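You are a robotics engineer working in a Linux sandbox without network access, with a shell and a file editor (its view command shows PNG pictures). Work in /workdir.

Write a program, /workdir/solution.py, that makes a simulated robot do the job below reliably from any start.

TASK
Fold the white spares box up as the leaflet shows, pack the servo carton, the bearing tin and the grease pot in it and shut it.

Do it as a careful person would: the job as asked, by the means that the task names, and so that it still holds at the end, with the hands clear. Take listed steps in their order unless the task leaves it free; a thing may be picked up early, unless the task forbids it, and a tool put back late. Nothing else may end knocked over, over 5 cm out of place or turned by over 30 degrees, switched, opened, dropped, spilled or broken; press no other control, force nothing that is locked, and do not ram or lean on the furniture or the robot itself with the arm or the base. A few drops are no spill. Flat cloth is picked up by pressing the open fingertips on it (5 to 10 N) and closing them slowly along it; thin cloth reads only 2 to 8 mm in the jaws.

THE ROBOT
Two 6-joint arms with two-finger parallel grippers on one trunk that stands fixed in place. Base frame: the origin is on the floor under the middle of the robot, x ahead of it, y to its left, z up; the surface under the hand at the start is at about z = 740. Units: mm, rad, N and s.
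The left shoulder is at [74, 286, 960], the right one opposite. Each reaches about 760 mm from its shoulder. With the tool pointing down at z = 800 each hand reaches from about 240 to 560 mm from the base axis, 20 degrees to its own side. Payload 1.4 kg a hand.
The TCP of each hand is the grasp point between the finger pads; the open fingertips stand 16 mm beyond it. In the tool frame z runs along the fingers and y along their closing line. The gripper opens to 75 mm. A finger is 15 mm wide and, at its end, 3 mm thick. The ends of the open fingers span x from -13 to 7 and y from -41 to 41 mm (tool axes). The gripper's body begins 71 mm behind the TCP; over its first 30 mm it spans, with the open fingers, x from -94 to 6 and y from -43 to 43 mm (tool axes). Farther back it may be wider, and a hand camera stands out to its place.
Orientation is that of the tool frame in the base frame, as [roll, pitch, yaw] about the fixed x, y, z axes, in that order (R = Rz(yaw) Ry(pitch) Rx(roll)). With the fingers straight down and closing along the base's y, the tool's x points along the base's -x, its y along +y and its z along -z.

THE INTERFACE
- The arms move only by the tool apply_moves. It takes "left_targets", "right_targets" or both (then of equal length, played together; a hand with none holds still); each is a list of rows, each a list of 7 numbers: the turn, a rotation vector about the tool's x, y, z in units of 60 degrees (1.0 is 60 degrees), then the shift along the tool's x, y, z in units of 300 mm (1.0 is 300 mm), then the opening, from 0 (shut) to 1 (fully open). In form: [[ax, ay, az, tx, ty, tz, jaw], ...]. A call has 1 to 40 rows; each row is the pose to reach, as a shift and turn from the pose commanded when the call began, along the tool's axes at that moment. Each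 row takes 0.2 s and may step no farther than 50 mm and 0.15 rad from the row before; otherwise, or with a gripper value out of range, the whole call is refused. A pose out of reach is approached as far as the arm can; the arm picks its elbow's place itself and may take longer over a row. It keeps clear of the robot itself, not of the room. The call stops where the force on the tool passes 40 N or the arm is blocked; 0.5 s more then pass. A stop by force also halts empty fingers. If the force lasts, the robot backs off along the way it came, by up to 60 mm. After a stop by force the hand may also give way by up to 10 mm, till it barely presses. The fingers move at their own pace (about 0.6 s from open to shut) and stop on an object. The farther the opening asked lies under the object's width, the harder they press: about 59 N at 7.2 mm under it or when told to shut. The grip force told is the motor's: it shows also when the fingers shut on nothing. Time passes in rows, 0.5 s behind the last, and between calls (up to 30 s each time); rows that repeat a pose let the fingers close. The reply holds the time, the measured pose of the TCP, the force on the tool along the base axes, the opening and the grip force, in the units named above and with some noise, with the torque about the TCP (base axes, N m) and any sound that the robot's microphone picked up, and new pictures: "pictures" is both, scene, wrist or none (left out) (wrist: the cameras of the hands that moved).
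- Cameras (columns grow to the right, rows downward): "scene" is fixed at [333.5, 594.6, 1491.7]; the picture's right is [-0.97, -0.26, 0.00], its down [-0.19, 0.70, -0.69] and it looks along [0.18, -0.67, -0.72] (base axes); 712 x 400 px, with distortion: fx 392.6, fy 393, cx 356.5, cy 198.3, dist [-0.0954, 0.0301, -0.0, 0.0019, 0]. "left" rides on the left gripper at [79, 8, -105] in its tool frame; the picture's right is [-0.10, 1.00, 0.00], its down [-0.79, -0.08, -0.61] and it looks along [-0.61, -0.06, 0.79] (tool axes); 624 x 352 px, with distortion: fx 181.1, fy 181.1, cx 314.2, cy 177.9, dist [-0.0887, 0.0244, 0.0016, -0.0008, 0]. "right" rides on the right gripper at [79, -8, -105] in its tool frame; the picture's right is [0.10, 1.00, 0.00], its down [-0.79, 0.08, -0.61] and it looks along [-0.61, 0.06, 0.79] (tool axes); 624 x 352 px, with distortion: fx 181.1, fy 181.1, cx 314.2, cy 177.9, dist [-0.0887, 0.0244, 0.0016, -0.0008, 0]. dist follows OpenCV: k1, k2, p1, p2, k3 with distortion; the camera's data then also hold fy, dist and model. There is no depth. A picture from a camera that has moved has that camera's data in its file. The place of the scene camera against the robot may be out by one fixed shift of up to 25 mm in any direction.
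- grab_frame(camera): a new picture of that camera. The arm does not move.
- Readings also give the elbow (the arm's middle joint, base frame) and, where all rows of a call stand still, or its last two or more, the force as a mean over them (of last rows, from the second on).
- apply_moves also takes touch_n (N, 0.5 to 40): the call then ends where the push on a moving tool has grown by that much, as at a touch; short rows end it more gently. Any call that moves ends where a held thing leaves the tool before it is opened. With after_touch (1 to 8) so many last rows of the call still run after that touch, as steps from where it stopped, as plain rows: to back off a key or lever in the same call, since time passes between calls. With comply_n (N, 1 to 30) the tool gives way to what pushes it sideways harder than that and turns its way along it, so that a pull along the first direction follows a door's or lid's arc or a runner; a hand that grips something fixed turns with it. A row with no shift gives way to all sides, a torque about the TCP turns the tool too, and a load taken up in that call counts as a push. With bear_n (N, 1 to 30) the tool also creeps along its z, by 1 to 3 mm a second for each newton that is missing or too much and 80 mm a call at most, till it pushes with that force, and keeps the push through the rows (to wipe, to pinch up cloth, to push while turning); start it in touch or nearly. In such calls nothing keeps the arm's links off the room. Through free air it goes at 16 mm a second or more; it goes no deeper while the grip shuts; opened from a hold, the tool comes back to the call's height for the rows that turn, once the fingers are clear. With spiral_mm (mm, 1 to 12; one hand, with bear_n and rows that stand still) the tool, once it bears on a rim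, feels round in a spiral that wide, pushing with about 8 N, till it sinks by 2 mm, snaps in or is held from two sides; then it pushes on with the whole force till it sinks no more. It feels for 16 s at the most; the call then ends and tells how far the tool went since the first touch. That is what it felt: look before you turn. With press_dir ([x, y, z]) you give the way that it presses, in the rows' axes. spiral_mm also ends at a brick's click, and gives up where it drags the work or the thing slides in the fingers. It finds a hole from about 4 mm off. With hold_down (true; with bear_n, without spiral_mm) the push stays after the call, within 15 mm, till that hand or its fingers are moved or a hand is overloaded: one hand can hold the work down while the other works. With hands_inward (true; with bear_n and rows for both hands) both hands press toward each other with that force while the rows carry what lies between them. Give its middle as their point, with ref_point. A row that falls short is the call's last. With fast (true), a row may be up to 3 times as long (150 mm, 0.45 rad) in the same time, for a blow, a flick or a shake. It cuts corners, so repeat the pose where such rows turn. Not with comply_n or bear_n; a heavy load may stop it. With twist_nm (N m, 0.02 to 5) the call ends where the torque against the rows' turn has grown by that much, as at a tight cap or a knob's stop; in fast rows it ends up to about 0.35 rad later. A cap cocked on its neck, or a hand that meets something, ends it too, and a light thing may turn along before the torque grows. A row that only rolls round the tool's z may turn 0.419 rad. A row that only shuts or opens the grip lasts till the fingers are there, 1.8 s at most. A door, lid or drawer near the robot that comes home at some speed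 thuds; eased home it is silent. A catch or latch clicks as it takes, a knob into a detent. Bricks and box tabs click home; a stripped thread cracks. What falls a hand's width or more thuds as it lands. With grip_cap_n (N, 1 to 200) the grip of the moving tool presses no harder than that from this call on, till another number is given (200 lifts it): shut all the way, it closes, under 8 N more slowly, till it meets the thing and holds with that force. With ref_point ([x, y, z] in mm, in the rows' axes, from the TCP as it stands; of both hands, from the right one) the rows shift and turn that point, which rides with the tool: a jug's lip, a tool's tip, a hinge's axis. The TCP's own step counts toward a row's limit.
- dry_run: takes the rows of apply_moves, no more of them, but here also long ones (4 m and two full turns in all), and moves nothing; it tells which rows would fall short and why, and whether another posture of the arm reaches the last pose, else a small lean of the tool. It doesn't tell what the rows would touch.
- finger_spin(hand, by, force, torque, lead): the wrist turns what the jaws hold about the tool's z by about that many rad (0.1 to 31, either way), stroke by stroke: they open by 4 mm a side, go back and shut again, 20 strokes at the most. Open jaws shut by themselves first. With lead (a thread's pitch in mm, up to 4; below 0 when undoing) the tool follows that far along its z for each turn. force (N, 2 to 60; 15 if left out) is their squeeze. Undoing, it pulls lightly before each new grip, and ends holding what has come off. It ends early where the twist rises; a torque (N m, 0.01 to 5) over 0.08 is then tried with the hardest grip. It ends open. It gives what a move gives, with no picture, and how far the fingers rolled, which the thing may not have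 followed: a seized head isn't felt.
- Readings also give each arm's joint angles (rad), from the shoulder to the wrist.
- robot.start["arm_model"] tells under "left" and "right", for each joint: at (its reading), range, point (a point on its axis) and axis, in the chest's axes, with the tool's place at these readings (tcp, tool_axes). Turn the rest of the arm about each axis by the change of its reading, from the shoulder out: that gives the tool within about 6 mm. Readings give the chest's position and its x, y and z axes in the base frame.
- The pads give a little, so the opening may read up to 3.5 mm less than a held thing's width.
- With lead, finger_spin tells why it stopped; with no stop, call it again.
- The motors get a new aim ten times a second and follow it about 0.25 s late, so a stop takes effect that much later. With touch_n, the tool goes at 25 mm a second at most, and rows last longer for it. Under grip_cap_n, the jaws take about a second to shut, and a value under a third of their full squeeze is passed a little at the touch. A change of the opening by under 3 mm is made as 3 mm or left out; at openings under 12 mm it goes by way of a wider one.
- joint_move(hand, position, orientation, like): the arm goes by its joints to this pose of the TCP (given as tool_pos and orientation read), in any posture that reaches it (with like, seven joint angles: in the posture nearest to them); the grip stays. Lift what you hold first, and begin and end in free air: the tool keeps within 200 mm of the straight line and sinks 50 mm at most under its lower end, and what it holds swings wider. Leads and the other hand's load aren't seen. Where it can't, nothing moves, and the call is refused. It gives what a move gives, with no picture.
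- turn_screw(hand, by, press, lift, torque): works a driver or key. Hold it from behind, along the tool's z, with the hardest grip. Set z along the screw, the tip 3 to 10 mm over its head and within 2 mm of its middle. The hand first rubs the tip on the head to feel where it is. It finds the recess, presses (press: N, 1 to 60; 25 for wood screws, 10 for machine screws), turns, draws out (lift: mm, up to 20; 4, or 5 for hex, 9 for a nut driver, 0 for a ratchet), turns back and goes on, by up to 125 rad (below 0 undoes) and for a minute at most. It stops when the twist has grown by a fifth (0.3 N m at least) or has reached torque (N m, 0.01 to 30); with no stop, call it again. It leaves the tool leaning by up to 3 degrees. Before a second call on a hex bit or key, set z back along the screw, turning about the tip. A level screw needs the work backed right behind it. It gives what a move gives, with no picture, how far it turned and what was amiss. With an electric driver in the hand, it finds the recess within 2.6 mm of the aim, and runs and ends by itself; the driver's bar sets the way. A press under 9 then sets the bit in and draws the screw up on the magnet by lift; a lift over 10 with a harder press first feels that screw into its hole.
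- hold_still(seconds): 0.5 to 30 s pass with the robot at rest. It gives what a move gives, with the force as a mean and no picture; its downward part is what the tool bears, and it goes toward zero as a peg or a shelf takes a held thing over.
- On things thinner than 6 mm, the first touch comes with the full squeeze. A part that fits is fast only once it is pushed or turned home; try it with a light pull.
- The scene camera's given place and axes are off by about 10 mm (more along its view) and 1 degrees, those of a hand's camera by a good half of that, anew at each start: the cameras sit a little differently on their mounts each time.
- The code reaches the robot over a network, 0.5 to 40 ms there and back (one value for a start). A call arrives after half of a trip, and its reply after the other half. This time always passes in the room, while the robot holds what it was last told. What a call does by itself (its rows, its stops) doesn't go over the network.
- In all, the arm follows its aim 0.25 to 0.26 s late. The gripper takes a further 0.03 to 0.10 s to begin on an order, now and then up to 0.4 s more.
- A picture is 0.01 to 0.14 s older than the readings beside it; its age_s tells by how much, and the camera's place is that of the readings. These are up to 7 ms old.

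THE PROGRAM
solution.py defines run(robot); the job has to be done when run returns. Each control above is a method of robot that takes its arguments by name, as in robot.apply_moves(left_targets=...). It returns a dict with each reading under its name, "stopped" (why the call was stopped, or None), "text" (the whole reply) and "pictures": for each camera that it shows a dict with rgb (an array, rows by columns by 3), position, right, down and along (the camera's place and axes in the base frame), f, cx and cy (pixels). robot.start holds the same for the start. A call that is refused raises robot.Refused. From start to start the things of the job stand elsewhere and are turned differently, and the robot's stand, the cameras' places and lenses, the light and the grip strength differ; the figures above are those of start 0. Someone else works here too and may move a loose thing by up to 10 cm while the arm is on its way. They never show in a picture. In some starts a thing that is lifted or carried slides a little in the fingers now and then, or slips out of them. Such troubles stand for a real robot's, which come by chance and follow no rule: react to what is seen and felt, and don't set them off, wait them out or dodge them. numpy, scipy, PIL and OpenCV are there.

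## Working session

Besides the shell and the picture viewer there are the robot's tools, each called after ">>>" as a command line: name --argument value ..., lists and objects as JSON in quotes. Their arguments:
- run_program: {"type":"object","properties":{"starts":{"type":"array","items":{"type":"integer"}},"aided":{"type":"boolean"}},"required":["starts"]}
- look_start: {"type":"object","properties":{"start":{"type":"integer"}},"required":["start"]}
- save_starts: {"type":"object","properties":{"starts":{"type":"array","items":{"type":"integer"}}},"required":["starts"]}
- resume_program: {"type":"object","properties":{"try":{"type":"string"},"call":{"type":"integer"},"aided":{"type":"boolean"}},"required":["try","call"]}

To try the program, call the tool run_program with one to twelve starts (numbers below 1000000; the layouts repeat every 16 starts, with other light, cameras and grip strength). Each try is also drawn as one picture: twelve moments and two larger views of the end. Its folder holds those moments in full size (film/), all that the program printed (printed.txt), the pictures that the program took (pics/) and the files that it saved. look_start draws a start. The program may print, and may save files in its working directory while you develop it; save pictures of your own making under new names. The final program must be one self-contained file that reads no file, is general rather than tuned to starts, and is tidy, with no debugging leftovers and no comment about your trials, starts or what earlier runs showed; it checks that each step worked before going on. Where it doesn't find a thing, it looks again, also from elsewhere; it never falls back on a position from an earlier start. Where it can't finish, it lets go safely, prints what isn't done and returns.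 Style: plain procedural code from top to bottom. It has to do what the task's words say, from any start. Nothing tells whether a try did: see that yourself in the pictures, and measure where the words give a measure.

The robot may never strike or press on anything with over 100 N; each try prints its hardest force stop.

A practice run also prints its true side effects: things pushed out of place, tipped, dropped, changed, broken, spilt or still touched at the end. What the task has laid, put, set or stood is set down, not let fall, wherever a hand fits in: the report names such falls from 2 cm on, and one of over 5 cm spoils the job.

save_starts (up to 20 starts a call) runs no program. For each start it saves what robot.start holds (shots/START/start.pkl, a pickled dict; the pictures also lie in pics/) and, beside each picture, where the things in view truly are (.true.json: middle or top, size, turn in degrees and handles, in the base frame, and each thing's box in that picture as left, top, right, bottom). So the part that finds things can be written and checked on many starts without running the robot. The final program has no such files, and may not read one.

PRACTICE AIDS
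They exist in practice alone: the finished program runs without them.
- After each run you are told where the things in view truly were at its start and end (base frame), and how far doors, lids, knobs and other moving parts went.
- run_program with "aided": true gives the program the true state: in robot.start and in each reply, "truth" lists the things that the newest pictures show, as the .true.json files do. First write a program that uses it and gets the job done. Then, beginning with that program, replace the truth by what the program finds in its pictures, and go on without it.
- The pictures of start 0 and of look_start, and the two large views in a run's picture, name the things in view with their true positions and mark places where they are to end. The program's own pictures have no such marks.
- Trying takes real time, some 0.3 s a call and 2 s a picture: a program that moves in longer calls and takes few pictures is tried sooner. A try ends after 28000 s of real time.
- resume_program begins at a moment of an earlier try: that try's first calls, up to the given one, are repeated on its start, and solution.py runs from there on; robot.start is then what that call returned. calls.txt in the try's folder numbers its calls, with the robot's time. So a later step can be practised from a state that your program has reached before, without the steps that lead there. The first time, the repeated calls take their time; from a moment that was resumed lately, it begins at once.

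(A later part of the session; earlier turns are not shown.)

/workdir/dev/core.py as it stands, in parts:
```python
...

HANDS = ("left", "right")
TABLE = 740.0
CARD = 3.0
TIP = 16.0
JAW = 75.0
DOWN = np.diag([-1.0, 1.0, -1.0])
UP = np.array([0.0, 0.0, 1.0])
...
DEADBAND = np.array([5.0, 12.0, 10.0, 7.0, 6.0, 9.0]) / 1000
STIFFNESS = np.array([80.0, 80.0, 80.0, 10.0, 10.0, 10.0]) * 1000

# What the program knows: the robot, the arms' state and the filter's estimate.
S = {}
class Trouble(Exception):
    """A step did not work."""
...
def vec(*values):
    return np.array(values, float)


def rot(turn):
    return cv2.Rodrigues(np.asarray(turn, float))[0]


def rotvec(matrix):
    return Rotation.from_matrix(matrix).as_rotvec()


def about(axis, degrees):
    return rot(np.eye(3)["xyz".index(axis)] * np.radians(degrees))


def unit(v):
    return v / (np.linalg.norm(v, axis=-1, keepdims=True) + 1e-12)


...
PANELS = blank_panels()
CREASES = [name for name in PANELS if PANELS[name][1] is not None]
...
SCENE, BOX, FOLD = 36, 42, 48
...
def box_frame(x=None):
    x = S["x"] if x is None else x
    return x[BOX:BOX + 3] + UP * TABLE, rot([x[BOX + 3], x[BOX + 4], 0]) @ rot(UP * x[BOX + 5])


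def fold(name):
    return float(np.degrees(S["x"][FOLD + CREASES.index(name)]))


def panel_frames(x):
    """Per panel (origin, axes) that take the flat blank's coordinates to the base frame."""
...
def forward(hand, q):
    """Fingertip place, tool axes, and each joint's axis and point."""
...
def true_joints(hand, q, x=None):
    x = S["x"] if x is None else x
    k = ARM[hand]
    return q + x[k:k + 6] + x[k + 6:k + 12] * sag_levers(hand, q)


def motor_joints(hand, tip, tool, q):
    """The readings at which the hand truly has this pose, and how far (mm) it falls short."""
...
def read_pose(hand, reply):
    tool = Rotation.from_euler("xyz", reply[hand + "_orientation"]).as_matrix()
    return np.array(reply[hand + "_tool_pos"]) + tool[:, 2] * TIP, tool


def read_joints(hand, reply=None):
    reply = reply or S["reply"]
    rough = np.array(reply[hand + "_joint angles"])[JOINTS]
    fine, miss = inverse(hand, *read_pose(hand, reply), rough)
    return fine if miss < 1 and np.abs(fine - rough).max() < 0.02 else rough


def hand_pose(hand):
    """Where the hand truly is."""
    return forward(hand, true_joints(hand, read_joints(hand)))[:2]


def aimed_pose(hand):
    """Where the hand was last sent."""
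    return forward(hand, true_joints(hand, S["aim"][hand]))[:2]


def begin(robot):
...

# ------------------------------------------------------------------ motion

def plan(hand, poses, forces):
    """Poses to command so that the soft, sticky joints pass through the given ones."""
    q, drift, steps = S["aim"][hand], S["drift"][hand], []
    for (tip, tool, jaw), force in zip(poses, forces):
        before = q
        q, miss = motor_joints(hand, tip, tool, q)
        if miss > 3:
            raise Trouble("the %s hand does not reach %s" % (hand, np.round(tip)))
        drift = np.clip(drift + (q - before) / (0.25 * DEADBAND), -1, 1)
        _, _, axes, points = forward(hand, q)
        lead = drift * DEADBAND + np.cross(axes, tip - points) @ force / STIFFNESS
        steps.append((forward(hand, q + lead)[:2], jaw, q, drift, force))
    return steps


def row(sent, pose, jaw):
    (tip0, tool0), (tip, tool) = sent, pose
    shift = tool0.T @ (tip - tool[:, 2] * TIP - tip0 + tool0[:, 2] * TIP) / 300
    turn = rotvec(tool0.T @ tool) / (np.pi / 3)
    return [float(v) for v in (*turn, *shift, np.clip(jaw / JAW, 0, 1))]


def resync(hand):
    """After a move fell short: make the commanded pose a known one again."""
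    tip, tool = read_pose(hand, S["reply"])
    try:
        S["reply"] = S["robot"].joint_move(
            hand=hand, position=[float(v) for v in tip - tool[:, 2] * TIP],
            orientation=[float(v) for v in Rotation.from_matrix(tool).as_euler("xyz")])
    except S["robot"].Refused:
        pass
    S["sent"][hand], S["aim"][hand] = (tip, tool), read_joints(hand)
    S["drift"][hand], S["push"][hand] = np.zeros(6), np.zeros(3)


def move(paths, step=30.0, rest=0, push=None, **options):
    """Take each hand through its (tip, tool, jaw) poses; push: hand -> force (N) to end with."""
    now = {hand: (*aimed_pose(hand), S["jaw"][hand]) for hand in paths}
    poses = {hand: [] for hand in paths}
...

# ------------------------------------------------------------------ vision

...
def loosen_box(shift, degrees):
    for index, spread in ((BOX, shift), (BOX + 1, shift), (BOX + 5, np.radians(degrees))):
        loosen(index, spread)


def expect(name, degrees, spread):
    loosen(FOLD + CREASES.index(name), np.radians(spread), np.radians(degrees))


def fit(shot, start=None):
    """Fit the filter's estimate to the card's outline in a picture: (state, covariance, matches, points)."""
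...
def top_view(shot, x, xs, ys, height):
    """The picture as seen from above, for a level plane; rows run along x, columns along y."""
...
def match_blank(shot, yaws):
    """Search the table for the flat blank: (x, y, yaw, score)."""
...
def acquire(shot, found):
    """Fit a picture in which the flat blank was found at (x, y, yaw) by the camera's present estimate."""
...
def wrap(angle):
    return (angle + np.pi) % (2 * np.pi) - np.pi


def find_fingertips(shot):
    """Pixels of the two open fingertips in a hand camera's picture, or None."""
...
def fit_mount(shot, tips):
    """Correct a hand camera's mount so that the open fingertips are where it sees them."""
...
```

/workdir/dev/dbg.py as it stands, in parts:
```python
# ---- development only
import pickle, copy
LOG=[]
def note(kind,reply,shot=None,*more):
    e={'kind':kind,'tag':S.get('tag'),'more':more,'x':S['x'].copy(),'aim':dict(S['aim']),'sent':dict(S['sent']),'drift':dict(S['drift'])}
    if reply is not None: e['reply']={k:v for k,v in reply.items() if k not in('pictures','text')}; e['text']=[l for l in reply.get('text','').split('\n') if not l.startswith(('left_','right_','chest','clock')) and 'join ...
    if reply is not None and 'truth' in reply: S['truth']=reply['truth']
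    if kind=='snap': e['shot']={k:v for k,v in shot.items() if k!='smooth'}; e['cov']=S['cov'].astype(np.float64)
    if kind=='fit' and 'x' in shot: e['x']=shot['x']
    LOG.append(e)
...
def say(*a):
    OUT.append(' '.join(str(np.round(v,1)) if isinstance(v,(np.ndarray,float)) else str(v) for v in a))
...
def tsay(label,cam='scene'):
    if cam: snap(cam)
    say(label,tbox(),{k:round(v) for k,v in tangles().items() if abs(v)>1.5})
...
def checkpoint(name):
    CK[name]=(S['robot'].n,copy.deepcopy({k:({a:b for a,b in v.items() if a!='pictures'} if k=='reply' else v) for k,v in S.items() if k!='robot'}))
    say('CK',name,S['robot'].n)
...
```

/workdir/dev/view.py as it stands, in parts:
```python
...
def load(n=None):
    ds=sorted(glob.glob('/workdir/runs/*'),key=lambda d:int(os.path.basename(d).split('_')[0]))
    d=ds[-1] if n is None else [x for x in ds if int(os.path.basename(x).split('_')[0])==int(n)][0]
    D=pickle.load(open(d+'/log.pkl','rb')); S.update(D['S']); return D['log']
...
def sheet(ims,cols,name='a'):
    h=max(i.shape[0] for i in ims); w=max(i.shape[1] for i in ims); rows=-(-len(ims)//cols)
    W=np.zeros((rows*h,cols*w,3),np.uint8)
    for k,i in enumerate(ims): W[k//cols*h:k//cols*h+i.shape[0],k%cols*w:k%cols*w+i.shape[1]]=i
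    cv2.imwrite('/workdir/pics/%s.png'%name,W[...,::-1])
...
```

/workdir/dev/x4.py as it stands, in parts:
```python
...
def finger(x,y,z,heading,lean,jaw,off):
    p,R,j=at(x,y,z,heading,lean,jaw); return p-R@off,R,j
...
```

View /workdir/pics/a.png

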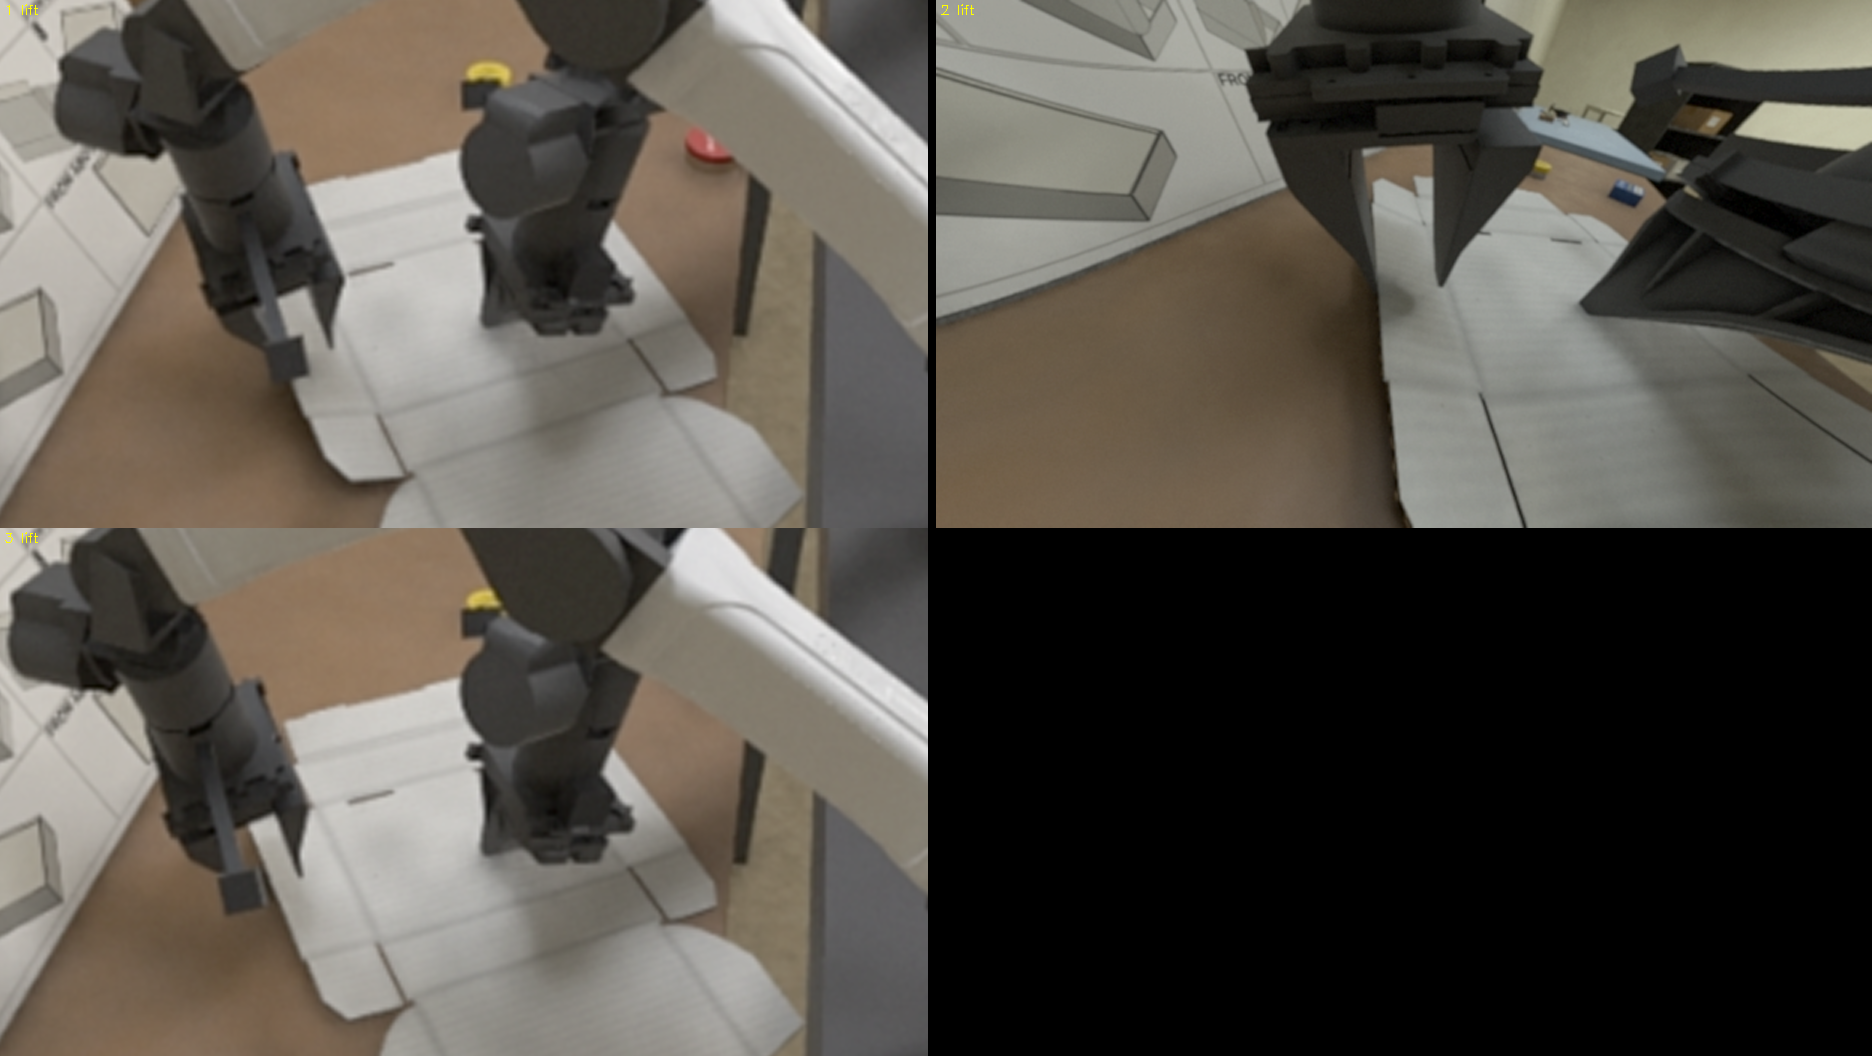

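```bash
cd /workdir; cat > dev/tops.py <<'E'
from view import *
ims=[]
for s in range(16):
    st=pickle.load(open('/workdir/shots/%d/start.pkl'%s,'rb'))
    class R: start=st
    begin(R)
    sh=dict(st['pictures']['scene'],camera='scene'); sh['smooth']=sh['rgb'].astype(np.float32)
    xs=np.arange(800,80,-2.5); ys=np.arange(600,-560,-2.5)
    v=top_view(sh,S['x'],xs,ys,740); v=(255*(np.clip(v,0,255)/255)**.7).astype(np.uint8).copy()
    for x in range(100,800,100): 
        r=int((800-x)/2.5); v[r,::3]=(0,255,255) if x!=500 else (255,0,0)
    for y in range(-500,600,100):
        c=int((600-y)/2.5); v[::3,c]=(0,255,255) if y else (255,0,0)
    cv2.putText(v,str(s),(4,20),0,.7,(255,255,0),2); ims.append(v)
sheet(ims,4)
E
cd dev; python3 tops.py
```

```text
(no output)
```

View /workdir/pics/a.png

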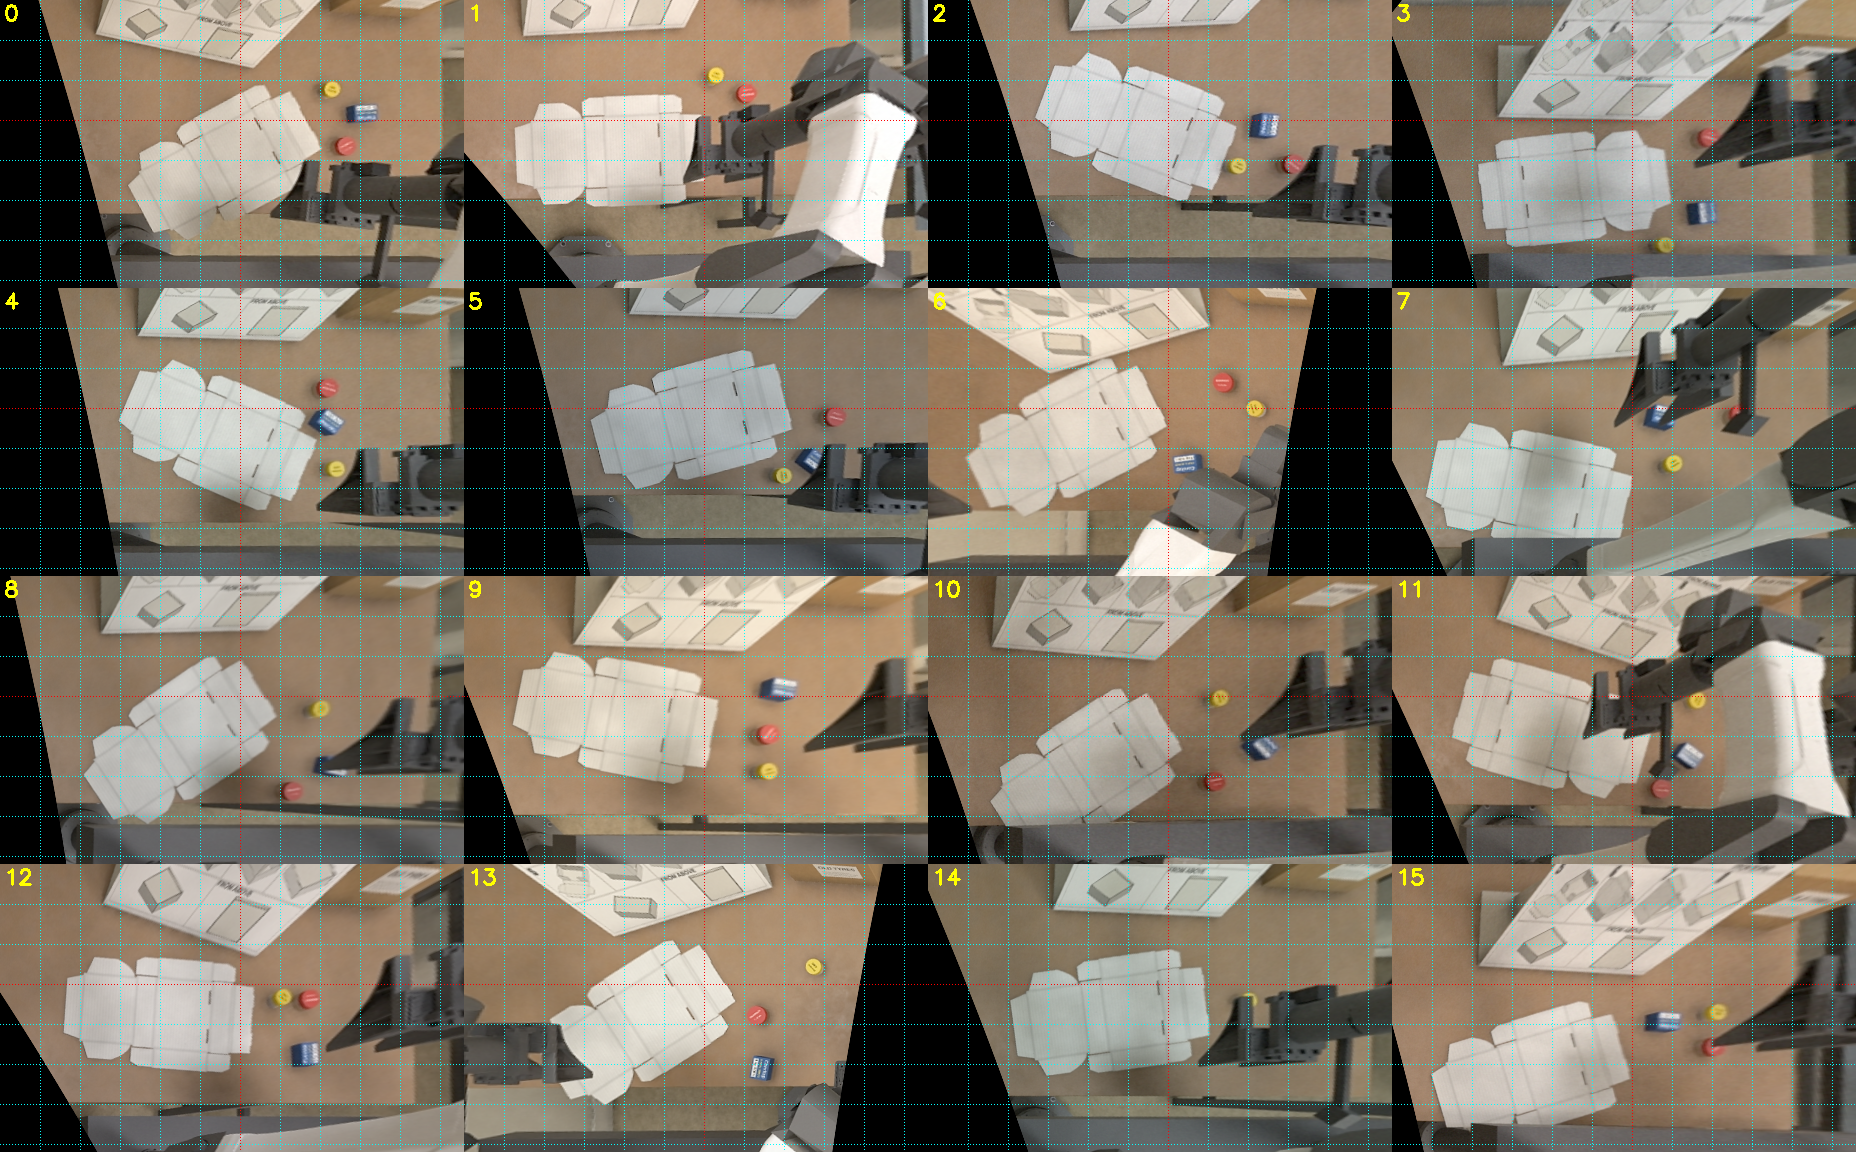

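```bash
cd /workdir
sed -n 1,60p dev/fitguard.py
```

```text
import sys; sys.path.insert(0,'dev')
from view import *
import re
from scipy.optimize import least_squares
load(9); D=S['D']
names=['tip','finger','fingerback','body','cyl','cam','stick','j5motor','wrist','fore','fore2']
def spheres(h,q,jaw):
    tip,R,ax,P=forward(h,q); out=[]
    T=lambda *v:tip+R@vec(*v)
    for s in(-1,1):
        out+=[(0,T(0,s*(jaw/2+2),-8)),(1,T(-10,s*(jaw/2+4),-35)),(2,T(-10,s*(jaw/2+10),-70)),(2,T(-45,s*(jaw/2+10),-68)),(2,T(-78,s*(jaw/2+10),-75))]
        out+=[(3,T(x,s*25,-105)) for x in(-12,-76)]
    out+=[(4,T(-44,0,-z)) for z in(125,155,185)]
    out+=[(5,T(86,8*SIDE[h],-131))]+[(6,T(-44+130*f,8*SIDE[h]*f,-165+34*f)) for f in(.4,.6,.8)]
    out+=[(7,P[4]),(8,P[3]),(8,(P[3]+P[4])/2)]
    e=P[2]; u=unit(P[3]-e); n=np.cross(u,ax[2]); 
    out+=[(9,P[3]+(e-P[3])*f+n*60*f*.8) for f in(.15,.3,.45,.6)]
    return np.array([k for k,_ in out]),np.array([p for _,p in out])
SIDE={'left':1,'right':-1}
if __name__=='__main__':
    A=[];B=[]
    for h,Q,jaw,qo,jo,t in D:
        m=re.search(r'\(row (\d+): the arm would meet the (other arm|robot.s body); short by ([\d.]+) mm and ([\d.]+)',t)
        if not m or int(m[1])<4 or float(m[3])>12: continue
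        i=int(m[1])-2; st=np.linalg.norm(forward(h,Q[i])[0]-forward(h,Q[i-1])[0])
        q=Q[i]+(Q[i-1]-Q[i])*min(1,float(m[3])/st)
        k,p=spheres(h,q,jaw)
        if m[2]=='other arm':
            k2,p2=spheres('right',qo,jo); A.append((k,k2,np.linalg.norm(p[:,None]-p2,axis=2)))
        else: B.append((k,p))
    r0=np.array([8,18,18,25,32,18,8,35,35,32,30.])+8
    def f(r): return np.r_[[ (d-r[k][:,None]-r[k2]).min() for k,k2,d in A],(r-r0)/5]
    s=least_squares(f,r0,loss='soft_l1',f_scale=4); r=s.x
    print(len(A),dict(zip(names,r.round().tolist()))); e=s.fun[:len(A)]; print('pct',np.percentile(e,[0,5,25,50,75,95,100]))
    import collections
    C=collections.defaultdict(list)
    for (k,k2,d),x in zip(A,e):
        i,j=np.unravel_index((d-r[k][:,None]-r[k2]).argmin(),d.shape); C[tuple(sorted((names[k[i]],names[k2[j]])))].append(int(x))
    for k,v in C.items(): print(k,v)
    def g(b,full=False):
        out=[]
        for k,p in B:
            dx=np.maximum(p[:,0]-b[0],0); dz=np.maximum(np.maximum(p[:,2]-b[1],b[2]-p[:,2]),0); d=np.hypot(dx,dz)-r[k]; out.append((d.min(),names[k[d.argmin()]]) if full else d.min())
        return out
    s=least_squares(g,[150,870,810],loss='soft_l1',f_scale=3); print(s.x,[(int(a),b) for a,b in g(s.x,True)])
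```

```bash
cd /workdir; python3 - <<'E'
s=open('dev/core.py').read()
a=s.index('# ------------------------------------------------------------------ motion')
b=s.index('# ------------------------------------------------------------------ vision')
new='''# ------------------------------------------------------------------ motion
# A pose is (fingertips' middle, tool axes, jaw opening, force that the tips exert).

def tool_axes(heading, lean=(0, 0)):
    """Fingers down, the hand's bulk toward heading (degrees), the tips swung toward lean (degrees)."""
    return rot(np.cross(-UP, np.radians(vec(*lean, 0)))) @ about("z", heading) @ DOWN


def home_joints(hand, tip):
    """A posture from which the usual solution for a pose is found."""
    out = tip - S["model"][hand]["points"][0]
    return vec(np.arctan2(out[1], out[0]) * S["model"][hand]["axes"][0][2], 0.8, 1.3, 0.9, 1.57, 0)


def reachable(hand, pose):
    """The pose, leaned outward as little as the arm needs to get there."""
    tip, tool = pose[:2]
    out = unit((tip - S["model"][hand]["points"][0]) * vec(1, 1, 0))
    for lean in range(0, 66, 3):
        leaned = rot(np.cross(-UP, out) * np.radians(lean)) @ tool
        q, miss = motor_joints(hand, tip, leaned, home_joints(hand, tip))
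        if miss < 1 and q[3] < S["model"][hand]["range"][3, 1] - 0.04:
            return (tip, leaned, *pose[2:])
    raise Trouble("the %s hand does not reach %s" % (hand, np.round(tip)))


def joints_for(hand, pose, q):
    q, miss = motor_joints(hand, pose[0], pose[1], q)
    if miss > 3:
        raise Trouble("the %s hand does not reach %s" % (hand, np.round(pose[0])))
    return q


def row(sent, pose, jaw):
    (tip0, tool0), (tip, tool) = sent, pose
    shift = tool0.T @ (tip - tool[:, 2] * TIP - tip0 + tool0[:, 2] * TIP) / 300
    turn = rotvec(tool0.T @ tool) / (np.pi / 3)
    return [float(v) for v in (*turn, *shift, np.clip(jaw / JAW, 0, 1))]


def resync(hand):
    """After a move fell short: make the commanded pose a known one again."""
    tip, tool = read_pose(hand, S["reply"])
    try:
        S["reply"] = S["robot"].joint_move(
            hand=hand, position=[float(v) for v in tip - tool[:, 2] * TIP],
            orientation=[float(v) for v in Rotation.from_matrix(tool).as_euler("xyz")])
    except S["robot"].Refused:
        pass
    S["sent"][hand], S["aim"][hand] = (tip, tool), read_joints(hand)
    S["drift"][hand], S["push"][hand] = np.zeros(6), np.zeros(3)


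def play(tracks, **options):
    """Run rows of (joints, jaw, force), leading the soft and sticky joints by what they need."""
    steps = {}
    for hand, track in tracks.items():
        before, drift, steps[hand] = S["aim"][hand], S["drift"][hand], []
        for q, jaw, force in track:
            drift = np.clip(drift + (q - before) / (0.25 * DEADBAND), -1, 1)
            tip, _, axes, points = forward(hand, q)
            lead = drift * DEADBAND + np.cross(axes, tip - points) @ force / STIFFNESS
            tip, tool = forward(hand, q + lead)[:2]
            steps[hand].append(((tip + GIVE * force, tool), jaw, q, drift, force))
            before = q
    for first in range(0, max(map(len, steps.values())), 40):
        batch = {hand: steps[hand][first:first + 40] for hand in steps}
        rows = {hand + "_targets": [row(S["sent"][hand], pose, jaw) for pose, jaw, *_ in batch[hand]]
                for hand in steps}
        reply = S["reply"] = S["robot"].apply_moves(**rows, **options)
        for hand in steps:
            S["sent"][hand], S["jaw"][hand], S["aim"][hand], S["drift"][hand], S["push"][hand] = batch[hand][-1]
        note("move", reply)
        short = [str(value) for key, value in reply.items() if "out of reach" in key]
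        if reply["stopped"] or short:
            for hand in steps:
                resync(hand)
            raise Trouble("a move ended early: %s" % (reply["stopped"] or short[0]))


def move(paths, step=30.0, rest=0, **options):
    """Take each hand in straight lines through its poses, at most step mm to a row."""
    now = {hand: aimed_pose(hand) for hand in paths}
    tracks = {hand: [(S["aim"][hand],)] for hand in paths}
    for i in range(max(map(len, paths.values()))):
        goal = {hand: path[min(i, len(path) - 1)] for hand, path in paths.items()}
        turns = {hand: rotvec(now[hand][1].T @ goal[hand][1]) for hand in paths}
        count = 1
        for hand in paths:
            shift, turn = np.linalg.norm(goal[hand][0] - now[hand][0]), np.linalg.norm(turns[hand])
            push = np.linalg.norm(goal[hand][3] - now[hand][3])
            count = max(count, shift / step, shift / 40 + turn / 1.5 + push / 3.5, turn / 0.11 + push / 3.5,
                        turn * 60 / step)
        count = int(np.ceil(count - 1e-6))
        for hand in paths:
            for f in np.arange(1, count + 1) / count:
                tip, jaw, force = (now[hand][k] + f * (goal[hand][k] - now[hand][k]) for k in (0, 2, 3))
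                q = joints_for(hand, (tip, now[hand][1] @ rot(f * turns[hand])), tracks[hand][-1][0])
                tracks[hand].append((q, jaw, force))
        now = goal
    play({hand: track[1:] + track[-1:] * rest for hand, track in tracks.items()}, **options)


def travel(paths):
    """Take each hand through its poses in free air, by its joints."""
    tracks = {}
    for hand, path in paths.items():
        q, jaw, tracks[hand] = S["aim"][hand], S["jaw"][hand], []
        for pose in path:
            goal = joints_for(hand, pose, home_joints(hand, pose[0]))
            shares = np.linspace(0, 1, 41)
            way = [forward(hand, q + f * (goal - q))[:2] for f in shares]
            rows = np.cumsum([0] + [max(np.linalg.norm(b[0] - a[0]) / 38, np.linalg.norm(rotvec(a[1].T @ b[1])) / 0.115)
                                    + 1e-6 for a, b in zip(way, way[1:])])
            for f in np.interp(np.linspace(0, rows[-1], int(np.ceil(rows[-1])) + 1)[1:], rows, shares):
                tracks[hand].append((q + f * (goal - q), jaw + f * (pose[2] - jaw), np.zeros(3)))
            q, jaw = goal, pose[2]
    count = max(map(len, tracks.values()))
    play({hand: track + track[-1:] * (count - len(track)) for hand, track in tracks.items()})


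def settle(hand, within=1.0):
    """In free air: nudge the joints that friction left off their aim."""
    for _ in range(3):
        aim, q = S["aim"][hand], read_joints(hand)
        if np.linalg.norm(forward(hand, aim)[0] - forward(hand, q)[0]) < within:
            return
        lead = S["drift"][hand] * DEADBAND
        off = aim - q
        lead = np.where(np.abs(off) < 0.001, lead, np.where(off * lead > 0, lead + off, np.sign(off) * DEADBAND * 0.9))
        pose = forward(hand, aim + lead)[:2]
        rows = {hand + "_targets": [row(S["sent"][hand], pose, S["jaw"][hand])] * 2}
        S["reply"] = S["robot"].apply_moves(**rows)
        S["sent"][hand], S["drift"][hand] = pose, lead / DEADBAND
        note("settle", S["reply"])


'''
s=s[:a]+new+s[b:]
s=s.replace('''    """Where the hand truly is."""
    return forward(hand, true_joints(hand, read_joints(hand)))[:2]''','''    """Where the hand truly is."""
    tip, tool = forward(hand, true_joints(hand, read_joints(hand)))[:2]
    return tip - GIVE * S["push"][hand], tool''')
s=s.replace('''    return forward(hand, true_joints(hand, S["aim"][hand]))[:2]''','''    return (*forward(hand, true_joints(hand, S["aim"][hand]))[:2], S["jaw"][hand], S["push"][hand])''')
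s=s.replace('''10.0, 10.0, 10.0]) * 1000
''','''10.0, 10.0, 10.0]) * 1000
GIVE = 0.42
''')
s=s.replace('''HANDS = ("left", "right")
''','''HANDS = ("left", "right")
SIDE = {"left": 1, "right": -1}
''')
open('dev/core.py','w').write(s)
d=open('dev/dbg.py').read()
d=d.replace("import pickle, copy","import pickle, copy, time")
d=d.replace("e={'kind':kind,","e={'kind':kind,'wall':time.time(),")
open('dev/dbg.py','w').write(d)
E
python3 - <<'E'
import sys; sys.path.insert(0,'/workdir/dev')
from view import *
st=pickle.load(open('/workdir/shots/8/start.pkl','rb'))
class R: start=st
begin(R)
print(np.round(S['model']['left']['range'],2).tolist())
import time
for z in (0,60,120,200,260):
  for lean in (0,20,40):
    ok=[]
    for r in range(100,760,10):
        tip=vec(60+r,300,740+z); q,m=motor_joints('left',tip,tool_axes(0,(lean,0)),home_joints('left',tip))
        if m<1: ok.append(r)
    print(z,lean,ok[0],ok[-1],end=' | ')
  print()
t=time.time(); 
for i in range(20): motor_joints('left',vec(400,100,760),tool_axes(0),home_joints('left',vec(400,100,760)))
print((time.time()-t)/20)
q=motor_joints('left',vec(400,100,760),tool_axes(0),home_joints('left',vec(400,100,760)))[0]
t=time.time(); 
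for i in range(20): motor_joints('left',vec(410,100,760),tool_axes(0),q)
print((time.time()-t)/20)
E
```

```text
[[-2.49, 2.93], [-1.45, 1.97], [0.12, 2.96], [-1.45, 1.45], [0.12, 3.02], [-1.97, 1.97]]
0 0 100 490 | 0 20 170 580 | 0 40 260 660 | 
60 0 100 480 | 60 20 120 570 | 60 40 240 660 | 
120 0 100 450 | 120 20 100 550 | 120 40 130 650 | 
200 0 100 390 | 200 20 100 520 | 200 40 100 620 | Traceback (most recent call last):
  File "<stdin>", line 14, in <module>
IndexError: list index out of range
```

```bash
cd /workdir; cat > dev/job.py <<'E'


# ------------------------------------------------------------ the job's poses
# Poses are given about the box: x away from the robot, y toward the lid, z up.  Where the
# lid points to the right, everything is mirrored and the hands change roles.

def plan_frame(place=None):
    x, y, yaw = S["x"][[BOX, BOX + 1, BOX + 5]] if place is None else place
    return vec(x, y, TABLE), rot(UP * yaw) @ np.diag([S["mirror"], 1, 1])


def at(x, y, z, heading, lean=(0, 0), jaw=0.0, force=(0, 0, 0), pad=0, frame=None):
    """A hand's pose; with pad (1 or -1) the place is that of one finger."""
    origin, axes = frame or plan_frame()
    tool = tool_axes(heading, lean)
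    tip = origin + axes @ (vec(x, y, z) - tool[:, 1] * pad * jaw / 2)
    return tip, axes @ tool * vec(1, np.linalg.det(axes), 1), jaw, axes @ vec(*force)


def in_box(point):
    origin, axes = plan_frame()
    return (point - origin) @ axes


def panel(name, side):
    """The name of the far (1) or near (-1) one of a pair of panels."""
    return name + ("+" if side * S["mirror"] > 0 else "-")


def easy(hand, point, turn=0.0, lean=(0, 0), jaw=JAW):
    """A pose over a point of the base frame that comes easily to the arm."""
    out = point - S["model"][hand]["points"][0]
    return reachable(hand, (point, tool_axes(np.degrees(np.arctan2(out[1], out[0])) + turn, lean), jaw, np.zeros(3)))


def raised(hand, pose, height, jaw=None):
    """The pose at another height over the table, with no force."""
    return reachable(hand, (vec(*pose[0][:2], TABLE + height), pose[1], pose[2] if jaw is None else jaw, np.zeros(3)))


def parked(hand):
    return easy(hand, vec(330, 340 * SIDE[hand], TABLE + 150))


def park(*hands):
    travel({hand: [parked(hand)] for hand in hands})


# ------------------------------------------------------------------ folding

FINGERS = np.array([(x, side * y, -h) for h in range(0, 41, 2) for side in (-1, 1)
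                    for y in [2 + 0.105 * h] for x in (min(5 + 0.3 * h, 7), -4 - 0.8 * h)], float)


def hold(hand, x, y, heading, lean, force=16.0):
    """Press the floor panel to the table with closed fingers."""
    pose = reachable(hand, at(x, y, CARD + 1, heading, lean))
    travel({hand: [raised(hand, pose, 75)]})
    move({hand: [raised(hand, pose, 12), (*pose[:3], -UP * force)]})


def lift_off(*hands, height=75):
    """Stop pushing and go straight up."""
    move({hand: [(*aimed_pose(hand)[:3], np.zeros(3)), raised(hand, aimed_pose(hand), height)] for hand in hands})


def brace(hand, force):
    """The pose in which the holding hand also takes a sideways force."""
    tip, tool, jaw, push = aimed_pose(hand)
    return tip, tool, jaw, push * UP + force * vec(1, 1, 0)


def pushed_to(hand, name):
    """How far the closed fingers have folded a panel (degrees), their lever, and the way they fold it."""
    tip, tool = hand_pose(hand)
    parent, point, way, outline = PANELS[name]
    origin, axes = panel_frames(S["x"])[parent]
    local = (tip + FINGERS @ tool.T - origin) @ axes
    out = (local[:, :2] - point) @ way
    lever = np.hypot(out, local[:, 2])
    flat = local[:, :2] + np.outer(lever - out, way)
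    gaps = np.array([cv2.pointPolygonTest(outline.astype(np.float32), tuple(p), True) for p in flat])
    angle = np.arctan2(local[:, 2], out) + CARD / 2 / lever
    best = np.argmax(np.where(gaps > -1, angle, -9))
    if gaps[best] <= -1:
        raise Trouble("the fingers missed the " + name)
    normal = axes @ vec(*(-np.sin(angle[best]) * vec(*way)), np.cos(angle[best]))
    return np.degrees(angle[best]), lever[best], normal


def push_home(hand, name, degrees):
    """Push harder, bit by bit, till the panel has got to an angle."""
    for _ in range(8):
        angle, lever, normal = pushed_to(hand, name)
        say("  push", name, angle, lever, float(np.linalg.norm(S["push"][hand])), tangles().get(name))
        if angle > degrees - 1.5:
            break
        tip, tool, jaw, force = aimed_pose(hand)
        move({hand: [(tip, tool, jaw, force + normal * min(1.2, 0.1 + 0.11 * lever * np.radians(degrees - angle)))]}, rest=1)
    expect(name, angle - SPRING, 5)


SPRING = 16.0


def pry(hand, other, crease, way, length, heading, lean, force):
    """Raise a flat panel a little, by the friction of a finger's pad on its cut edge."""
    way, tool = vec(*way, 0), tool_axes(heading, lean)

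    def pose(out, z, inward=0.0, up=0.0):
        return at(*(vec(*crease, z) + way * out), heading, lean, 30, UP * up - way * inward, np.sign(tool[:, 1] @ way))

    travel({hand: [raised(hand, pose(length + 9, 0), 60)]})
    move({hand: [pose(length + 9, 10)]})
    move({hand: [pose(length + 9, 0, 0, -2), pose(length, 0, 3, -2), pose(length, 0, force, -2)],
          other: [aimed_pose(other)] * 2 + [brace(other, -0.6 * pose(0, 0, force)[3])]}, step=4, rest=1)
    say("  edge", in_box(hand_pose(hand)[0]), S["reply"][hand + "_force"])
    arc = []
    for degrees, share in ((2, 1), (8, 1), (16, 1), (24, 0.95), (32, 0.87), (38, 0.82)):
        a = np.radians(degrees)
        up = (0.42 * min(1, degrees / SPRING) - share * np.sin(a)) * force / np.cos(a) + 0.8
        arc.append(pose(length * np.cos(a), length * np.sin(a), share * force, up))
    move({hand: arc}, step=length / 16, rest=1)
    tsay("  pried %s" % np.round(in_box(hand_pose(hand)[0]), 1), None)
    move({hand: [(*arc[-1][:3], np.zeros(3)), pose(length + 8, 0.62 * length + 8)], other: [brace(other, np.zeros(3))]}, step=10)
    tsay("  freed", None)


def fold_side(side):
    hand, other = (S["lid hand"], S["front hand"])[::side]
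    name, y, heading = panel("side", side), 30 * side - 5, -90 * side
    lean = (-14 * side, -14 if side > 0 else 0)
    S["tag"] = name
    hold(other, -20 * side, -35 * side, *((-70, (10, 14)) if side > 0 else (-40, (0, -22))))
    pry(hand, other, (91.5 * side, y), (side, 0), 50.5, heading, lean, 11)

    def pose(out, z, inward=0.0, up=0.0):
        return at((91.5 + out) * side, y, z, heading, lean, 0, (-inward * side, 0, up))

    move({hand: [pose(62, 25), pose(60, 3), pose(47, 3), pose(45, 4, 3, 2), pose(35, 20, 5, 2), pose(21, 30, 5, 1),
                 pose(8, 35, 4.5), pose(-3, 37, 4.5)]}, step=8, rest=1)
    push_home(hand, name, 103)
    move({hand: [pose(-3, 37), pose(25, 45), pose(25, 70)]})
    tsay("  up", None)
    inspect(hand, at(45 * side, y, 110, heading, (0, lean[1]), JAW))
    lift_off(other)


def inspect(hand, pose):
    travel({hand: [reachable(hand, pose)]})
    loosen_box(2, 1)
    look(hand)
    say("  seen", {k: round(fold(k)) for k in CREASES if abs(fold(k)) > 1.5})


def fold_ears(end):
    hand, other = (S["lid hand"], S["front hand"])[::end]
    hold(other, 0, -30 * end, *((20, (0, 16)) if end > 0 else (-30, (0, -20))))
    for side in (-1, 1):
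        name = S["tag"] = panel("back ear" if end > 0 else "front ear", side)
        radius, lean = (46 if side > 0 else 40), (0, -8 * end)

        def pose(degrees, force=0.0, z=37):
            a = np.radians(degrees)
            return reachable(hand, at((91.5 - radius * np.sin(a)) * side, (70.7 + radius * np.cos(a)) * end, z, 0, lean, 0,
                                      (-force * side * np.cos(a), -force * end * np.sin(a), 0)))

        travel({hand: [raised(hand, pose(-40), 75)]})
        move({hand: [pose(-40), pose(-20), pose(0, 1.5), pose(25, 1.5), pose(50, 1.5), pose(72, 1.5), pose(92, 1.2)]},
             step=12, rest=1)
        push_home(hand, name, 104 if end > 0 else 100)
        move({hand: [pose(92), pose(65), pose(65, z=75)]})
        tsay("  in", None)
    inspect(hand, at(0, 95 * end, 115, 0, (0, -8 * end), JAW))
    lift_off(other)


def fold_front():
    hand, other = S["front hand"], S["lid hand"]
    S["tag"] = "front"
    hold(other, 0, 42, -30, (0, -24))
    pry(hand, other, (0, -74.1), (0, -1), 106.4, 0, (0, 14), 6.5)

    def pose(y, z, forward=0.0, up=0.0, lean=14):
        return reachable(hand, at(0, y, z, 0, (0, lean), 0, (0, forward, up)))

    move({hand: [pose(-192, 50), pose(-190, 10), pose(-178, 12), pose(-172, 20, 2, 1.5), pose(-157, 50, 3, 1.5),
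                 pose(-130, 76, 3, 1), pose(-100, 90, 3), pose(-75, 93, 3)]}, step=12, rest=1)
    tsay("  front up", "scene")
    checkpoint("front up")
    roll()


def roll():
    hand, other = S["front hand"], S["lid hand"]
    S["tag"] = "roll"
    for degrees in (20, 45, 70, 95, 120, 140, 155):
        a = np.radians(degrees)
        move({hand: [reachable(hand, at(0, -71 + 41 * np.sin(a), 54 + 41 * np.cos(a), 0, (0, 14 - degrees / 11), 0,
                                        (0, 6.5 * np.cos(a), -6.5 * np.sin(a))))]}, step=8, rest=1)
        tsay("  %d %s" % (degrees, np.round(in_box(hand_pose(hand)[0]))), None)
    move({hand: [(*aimed_pose(hand)[:3], np.zeros(3)), at(0, -15, 30, 0, (0, 5)), at(0, -15, 75, 0, (0, 5))]})
    tsay("  rolled", "scene")
    inspect(hand, at(0, -70, 110, 0, (0, 5), JAW))
    checkpoint("rolled")


# --------------------------------------------------------------- getting ready

def find_blank():
    for hand in HANDS:
        resync(hand)
    park(*HANDS)
    shot = snap("scene")
    found = match_blank(shot, np.radians(np.arange(0, 360, 4)))
    S["x"][[BOX, BOX + 1, BOX + 5]] = found[0], found[1], wrap(found[2])
    if not acquire(shot, found):
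        raise Trouble("the flat box was not found")
    S["mirror"] = 1 if np.cos(S["x"][BOX + 5]) > 0 else -1
    S["lid hand"], S["front hand"] = HANDS[::S["mirror"]]


def survey(hand, views):
    """Look at the flat blank from some sides, to learn where the hand truly is."""
    for i, (x, y, z, turn, lean) in enumerate(views):
        side = SIDE[hand]
        travel({hand: [easy(hand, box_frame()[0] + vec(x, y * side, z), turn * side, (0, lean * side))]})
        shot = snap(hand)
        if i == 0:
            tips = find_fingertips(shot)
            if tips is not None:
                fit_mount(shot, tips)
            say(hand, tips is not None, acquire(shot, match_blank(shot, S["x"][BOX + 5] + np.radians(np.arange(-12, 13, 3)))))
        else:
            x, cov, matches, points = fit(shot)
            say(hand, matches, points, "tip change", forward(hand, true_joints(hand, shot["joints"], x))[0] - hand_pose(hand)[0], "box", x[BOX:BOX + 2])
            S["x"], S["cov"] = x, cov
            note("fit", None, shot, matches, points)
    park(hand)


def drag_blank(goal):
    """Slide the flat blank to (x, y, yaw) with a fingertip of each hand on it."""
    start = S["x"][[BOX, BOX + 1, BOX + 5]]
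    change = np.r_[goal[:2] - start[:2], wrap(goal[2] - start[2])]
    spots = {}
    for hand, y in ((S["front hand"], -155), (S["lid hand"], 200)):
        middle = at(0, y, 0, 0, frame=plan_frame(start + change / 2))[0]
        spots[hand] = (np.clip(400 - middle[0], -55, 55), y)

    def pose(hand, share, z, force=0.0):
        frame = plan_frame(start + share * change)
        point, ahead = (at(*spots[hand], z, 0, frame=f)[0] for f in (frame, plan_frame(start + (share + 0.01) * change)))
        return (*easy(hand, point, jaw=0)[:3], force * (0.5 * unit(ahead - point) - UP))

    travel({hand: [pose(hand, 0, 50)] for hand in HANDS})
    move({hand: [pose(hand, 0, 12), (*pose(hand, 0, CARD)[:3], -5 * UP)] for hand in HANDS}, rest=1)
    tsay("down %s" % [np.round(hand_pose(h)[0] - aimed_pose(h)[0]) for h in HANDS], None)
    for f in (0.25, 0.5, 0.75, 1):
        move({hand: [pose(hand, f, CARD, 5)] for hand in HANDS}, step=12, rest=1)
        tsay("drag %s %s" % (np.round((start + f * change) * vec(1, 1, 57.3)), [np.round(hand_pose(h)[0] - aimed_pose(h)[0]) for h in HANDS]), None)
    lift_off(*HANDS, height=50)
    S["x"][[BOX, BOX + 1, BOX + 5]] = start + change
    loosen_box(25, 8)
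    park(*HANDS)
    shot = snap("scene")
    acquire(shot, match_blank(shot, S["x"][BOX + 5] + np.radians(np.arange(-30, 31, 3))))
    tsay("dragged %s" % np.round(S["x"][[BOX, BOX + 1, BOX + 5]] * vec(1, 1, 57.3)), None)


VIEWS = [(-10, 0, 150, 0, 0), (40, 20, 70, 40, 0), (-20, -50, 70, -50, -15), (20, 40, 90, 70, -20)]


def work_place(x=380.0):
    return vec(x, 30 * S["mirror"], np.radians(20 if S["mirror"] > 0 else 160))


def folds():
    fold_side(1)
    checkpoint("far")
    fold_side(-1)
    checkpoint("sides")
    folds2()


def folds2():
    fold_ears(1)
    fold_ears(-1)
    checkpoint("ears")
    fold_front()
E
cat > dev/dry.py <<'E'
# offline clearance check: dry.py 'code' [x y yaw mirror]
import sys,pickle,collections
import numpy as np
np.set_printoptions(precision=1,suppress=True,linewidth=170)
src=''.join(open('/workdir/dev/%s.py'%n).read() for n in ('core','job'))
exec(src)
st=pickle.load(open('/workdir/shots/8/start.pkl','rb'))
class R: start=st
begin(R)
nop=lambda *a,**k:None
note=say=tsay=checkpoint=settle=resync=nop
look=lambda *a:100
def tangles(): return {}
def read_joints(h,r=None): return S['aim'][h]
def hand_pose(h): return aimed_pose(h)[:2]
def push_home(hand,name,deg):
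    a,l,n=pushed_to(hand,name); print('   push_home',name,'at %.0f lever %.0f'%(a,l)); expect(name,deg-SPRING,1)
NM=['tip','finger','fback','body','cyl','cam','stick','j5','wrist','fore']; RAD=np.array([4,12,14,18,31,17,7,49,53,40.])
def spheres(h,q,jaw):
    tip,Rm,ax,P=forward(h,q); out=[]
    T=lambda *v:tip+Rm@vec(*v)
    for s in(-1,1):
        out+=[(0,T(0,s*(jaw/2+1),-4)),(1,T(-10,s*(jaw/2+2),-35)),(2,T(-8,s*(jaw/2+8),-70)),(2,T(-45,s*(jaw/2+8),-68)),(2,T(-80,s*(jaw/2+8),-80))]
        out+=[(3,T(x,s*25,-105)) for x in(-12,-44,-76)]
    out+=[(4,T(-44,0,-z)) for z in(125,155,185)]
    out+=[(5,T(86,8*SIDE[h],-131))]+[(6,T(-44+130*f,8*SIDE[h]*f,-165+34*f)) for f in(.4,.6,.8)]
    out+=[(7,P[4]),(8,P[3]),(8,(P[3]+P[4])/2)]
    e=P[2]; u=unit(P[3]-e); n=np.cross(u,ax[2])
    out+=[(9,P[3]+(e-P[3])*f+n*60*f*.8) for f in(.15,.3,.45,.6)]
    return np.array([k for k,_ in out]),np.array([p for _,p in out])
def plate(frames,name,p):
    o,A=frames[name]; l=(p-o)@A; ol=PANELS[name][3].astype(np.float32)
    d=np.array([max(0,-cv2.pointPolygonTest(ol,(float(a),float(b)),True)) for a,b in l[:,:2]])
    return np.hypot(d,l[:,2])-1.5
REP=collections.OrderedDict(); ROWS=collections.Counter()
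def rec(k,v,w):
    d=REP.setdefault(S.get('tag'),{})
    if k not in d or v<d[k][0]: d[k]=(v,w)
def play(tracks,**o):
    fr=panel_frames(S['x']); n=max(map(len,tracks.values())); ROWS[S.get('tag')]+=n+2.5
    for i in range(n):
        for h,t in tracks.items(): S['aim'][h],S['jaw'][h],S['push'][h]=t[i]
        sp={h:spheres(h,S['aim'][h],S['jaw'][h]) for h in HANDS}
        (k,p),(k2,p2)=sp['left'],sp['right']; d=np.linalg.norm(p[:,None]-p2,axis=2)-RAD[k][:,None]-RAD[k2]
        a,b=np.unravel_index(d.argmin(),d.shape); rec('arms',d.min(),NM[k[a]]+'/'+NM[k2[b]])
        for h in tracks:
            k,p=sp[h]; q=S['aim'][h]; lo,hi=S['model'][h]['range'].T; m=np.minimum(q-lo,hi-q); rec('joint',100*m.min(),'%s%d'%(h[0],m.argmin()+1))
            d=np.hypot(np.maximum(p[:,0]-160,0),np.maximum(p[:,2]-875,0))-RAD[k]; d[k==9]=999; rec('beam',d.min(),h[0]+NM[k[d.argmin()]])
            d=p[:,0]+RAD[k]-.3*(p[:,2]-740); rec('far',-d.max(),h[0]+NM[k[d.argmax()]])
            d=(p[:,2]-740-RAD[k]); d[k==0]=99; rec('table',d.min(),h[0]+NM[k[d.argmin()]])
            for name in PANELS:
                if abs(fr[name][1][2,2])<.999 or fr[name][0][2]>745:
                    d=plate(fr,name,p)-RAD[k]
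                    if d.min()<6: rec(h[0]+':'+name,d.min(),NM[k[d.argmin()]])
def report():
    for t,d in REP.items(): print('%-11s %3.0fs'%(t,ROWS[t]*.2),' '.join('%s=%d(%s)'%(k,v,w) for k,(v,w) in d.items() if v<{'arms':40,'joint':25,'beam':40,'table':8}.get(k,99)))
if __name__=='__main__':
    x,y,yaw,m=[float(v) for v in sys.argv[2:6]] if len(sys.argv)>2 else (380,30,20,1)
    S['mirror']=m=int(m); S['lid hand'],S['front hand']=HANDS[::m]
    S['x'][[BOX,BOX+1,BOX+5]]=x,y*m,np.radians(yaw if m>0 else 180-yaw)
    for h in HANDS: p=parked(h); S['aim'][h]=joints_for(h,p,home_joints(h,p[0]))
    snap=nop
    def setf(**k):
        for n,v in k.items():
            for c in CREASES:
                if c.rstrip('+-')==n.replace('_',' '): expect(c,v,1)
    try: exec(sys.argv[1])
    except Trouble as e:
        import traceback; print('TROUBLE',e,[(f.name,f.lineno-src.count('\n',0,src.index("# ------------------------------------------------------------ the job's"))+2) for f in traceback.extract_tb(e.__traceback__)][2:])
    report()
E
time python3 dev/dry.py 'folds()'
```

```text
   push_home side+ at 101 lever 35
   push_home side- at 100 lever 36
   push_home back ear- at 98 lever 37
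   push_home back ear+ at 98 lever 33
   push_home front ear- at 98 lever 37
   push_home front ear+ at 98 lever 33
side+        26s arms=10(fback/body) joint=4(l4) far=-586(lj5) l:side+=-2(tip)
side-        32s arms=-25(j5/j5) beam=-2(rbody) far=-466(rj5) r:side-=-2(tip)
back ear-     7s arms=12(body/wrist) beam=13(lcam) far=-397(lfback) l:back ear-=-4(tip)
back ear+    13s arms=-12(j5/body) far=-511(lj5) l:back ear+=-3(tip)
front ear-    6s arms=12(j5/body) far=-425(rj5) r:front ear-=-3(tip)
front ear+   10s arms=36(body/body) joint=13(r4) far=-571(rfback) r:front ear+=-3(tip)
front        18s far=-532(rj5)
roll         11s arms=-8(j5/j5) joint=24(r4) far=-461(rfback)
real	0m4.305s
user	0m4.118s
sys	0m0.153s
```

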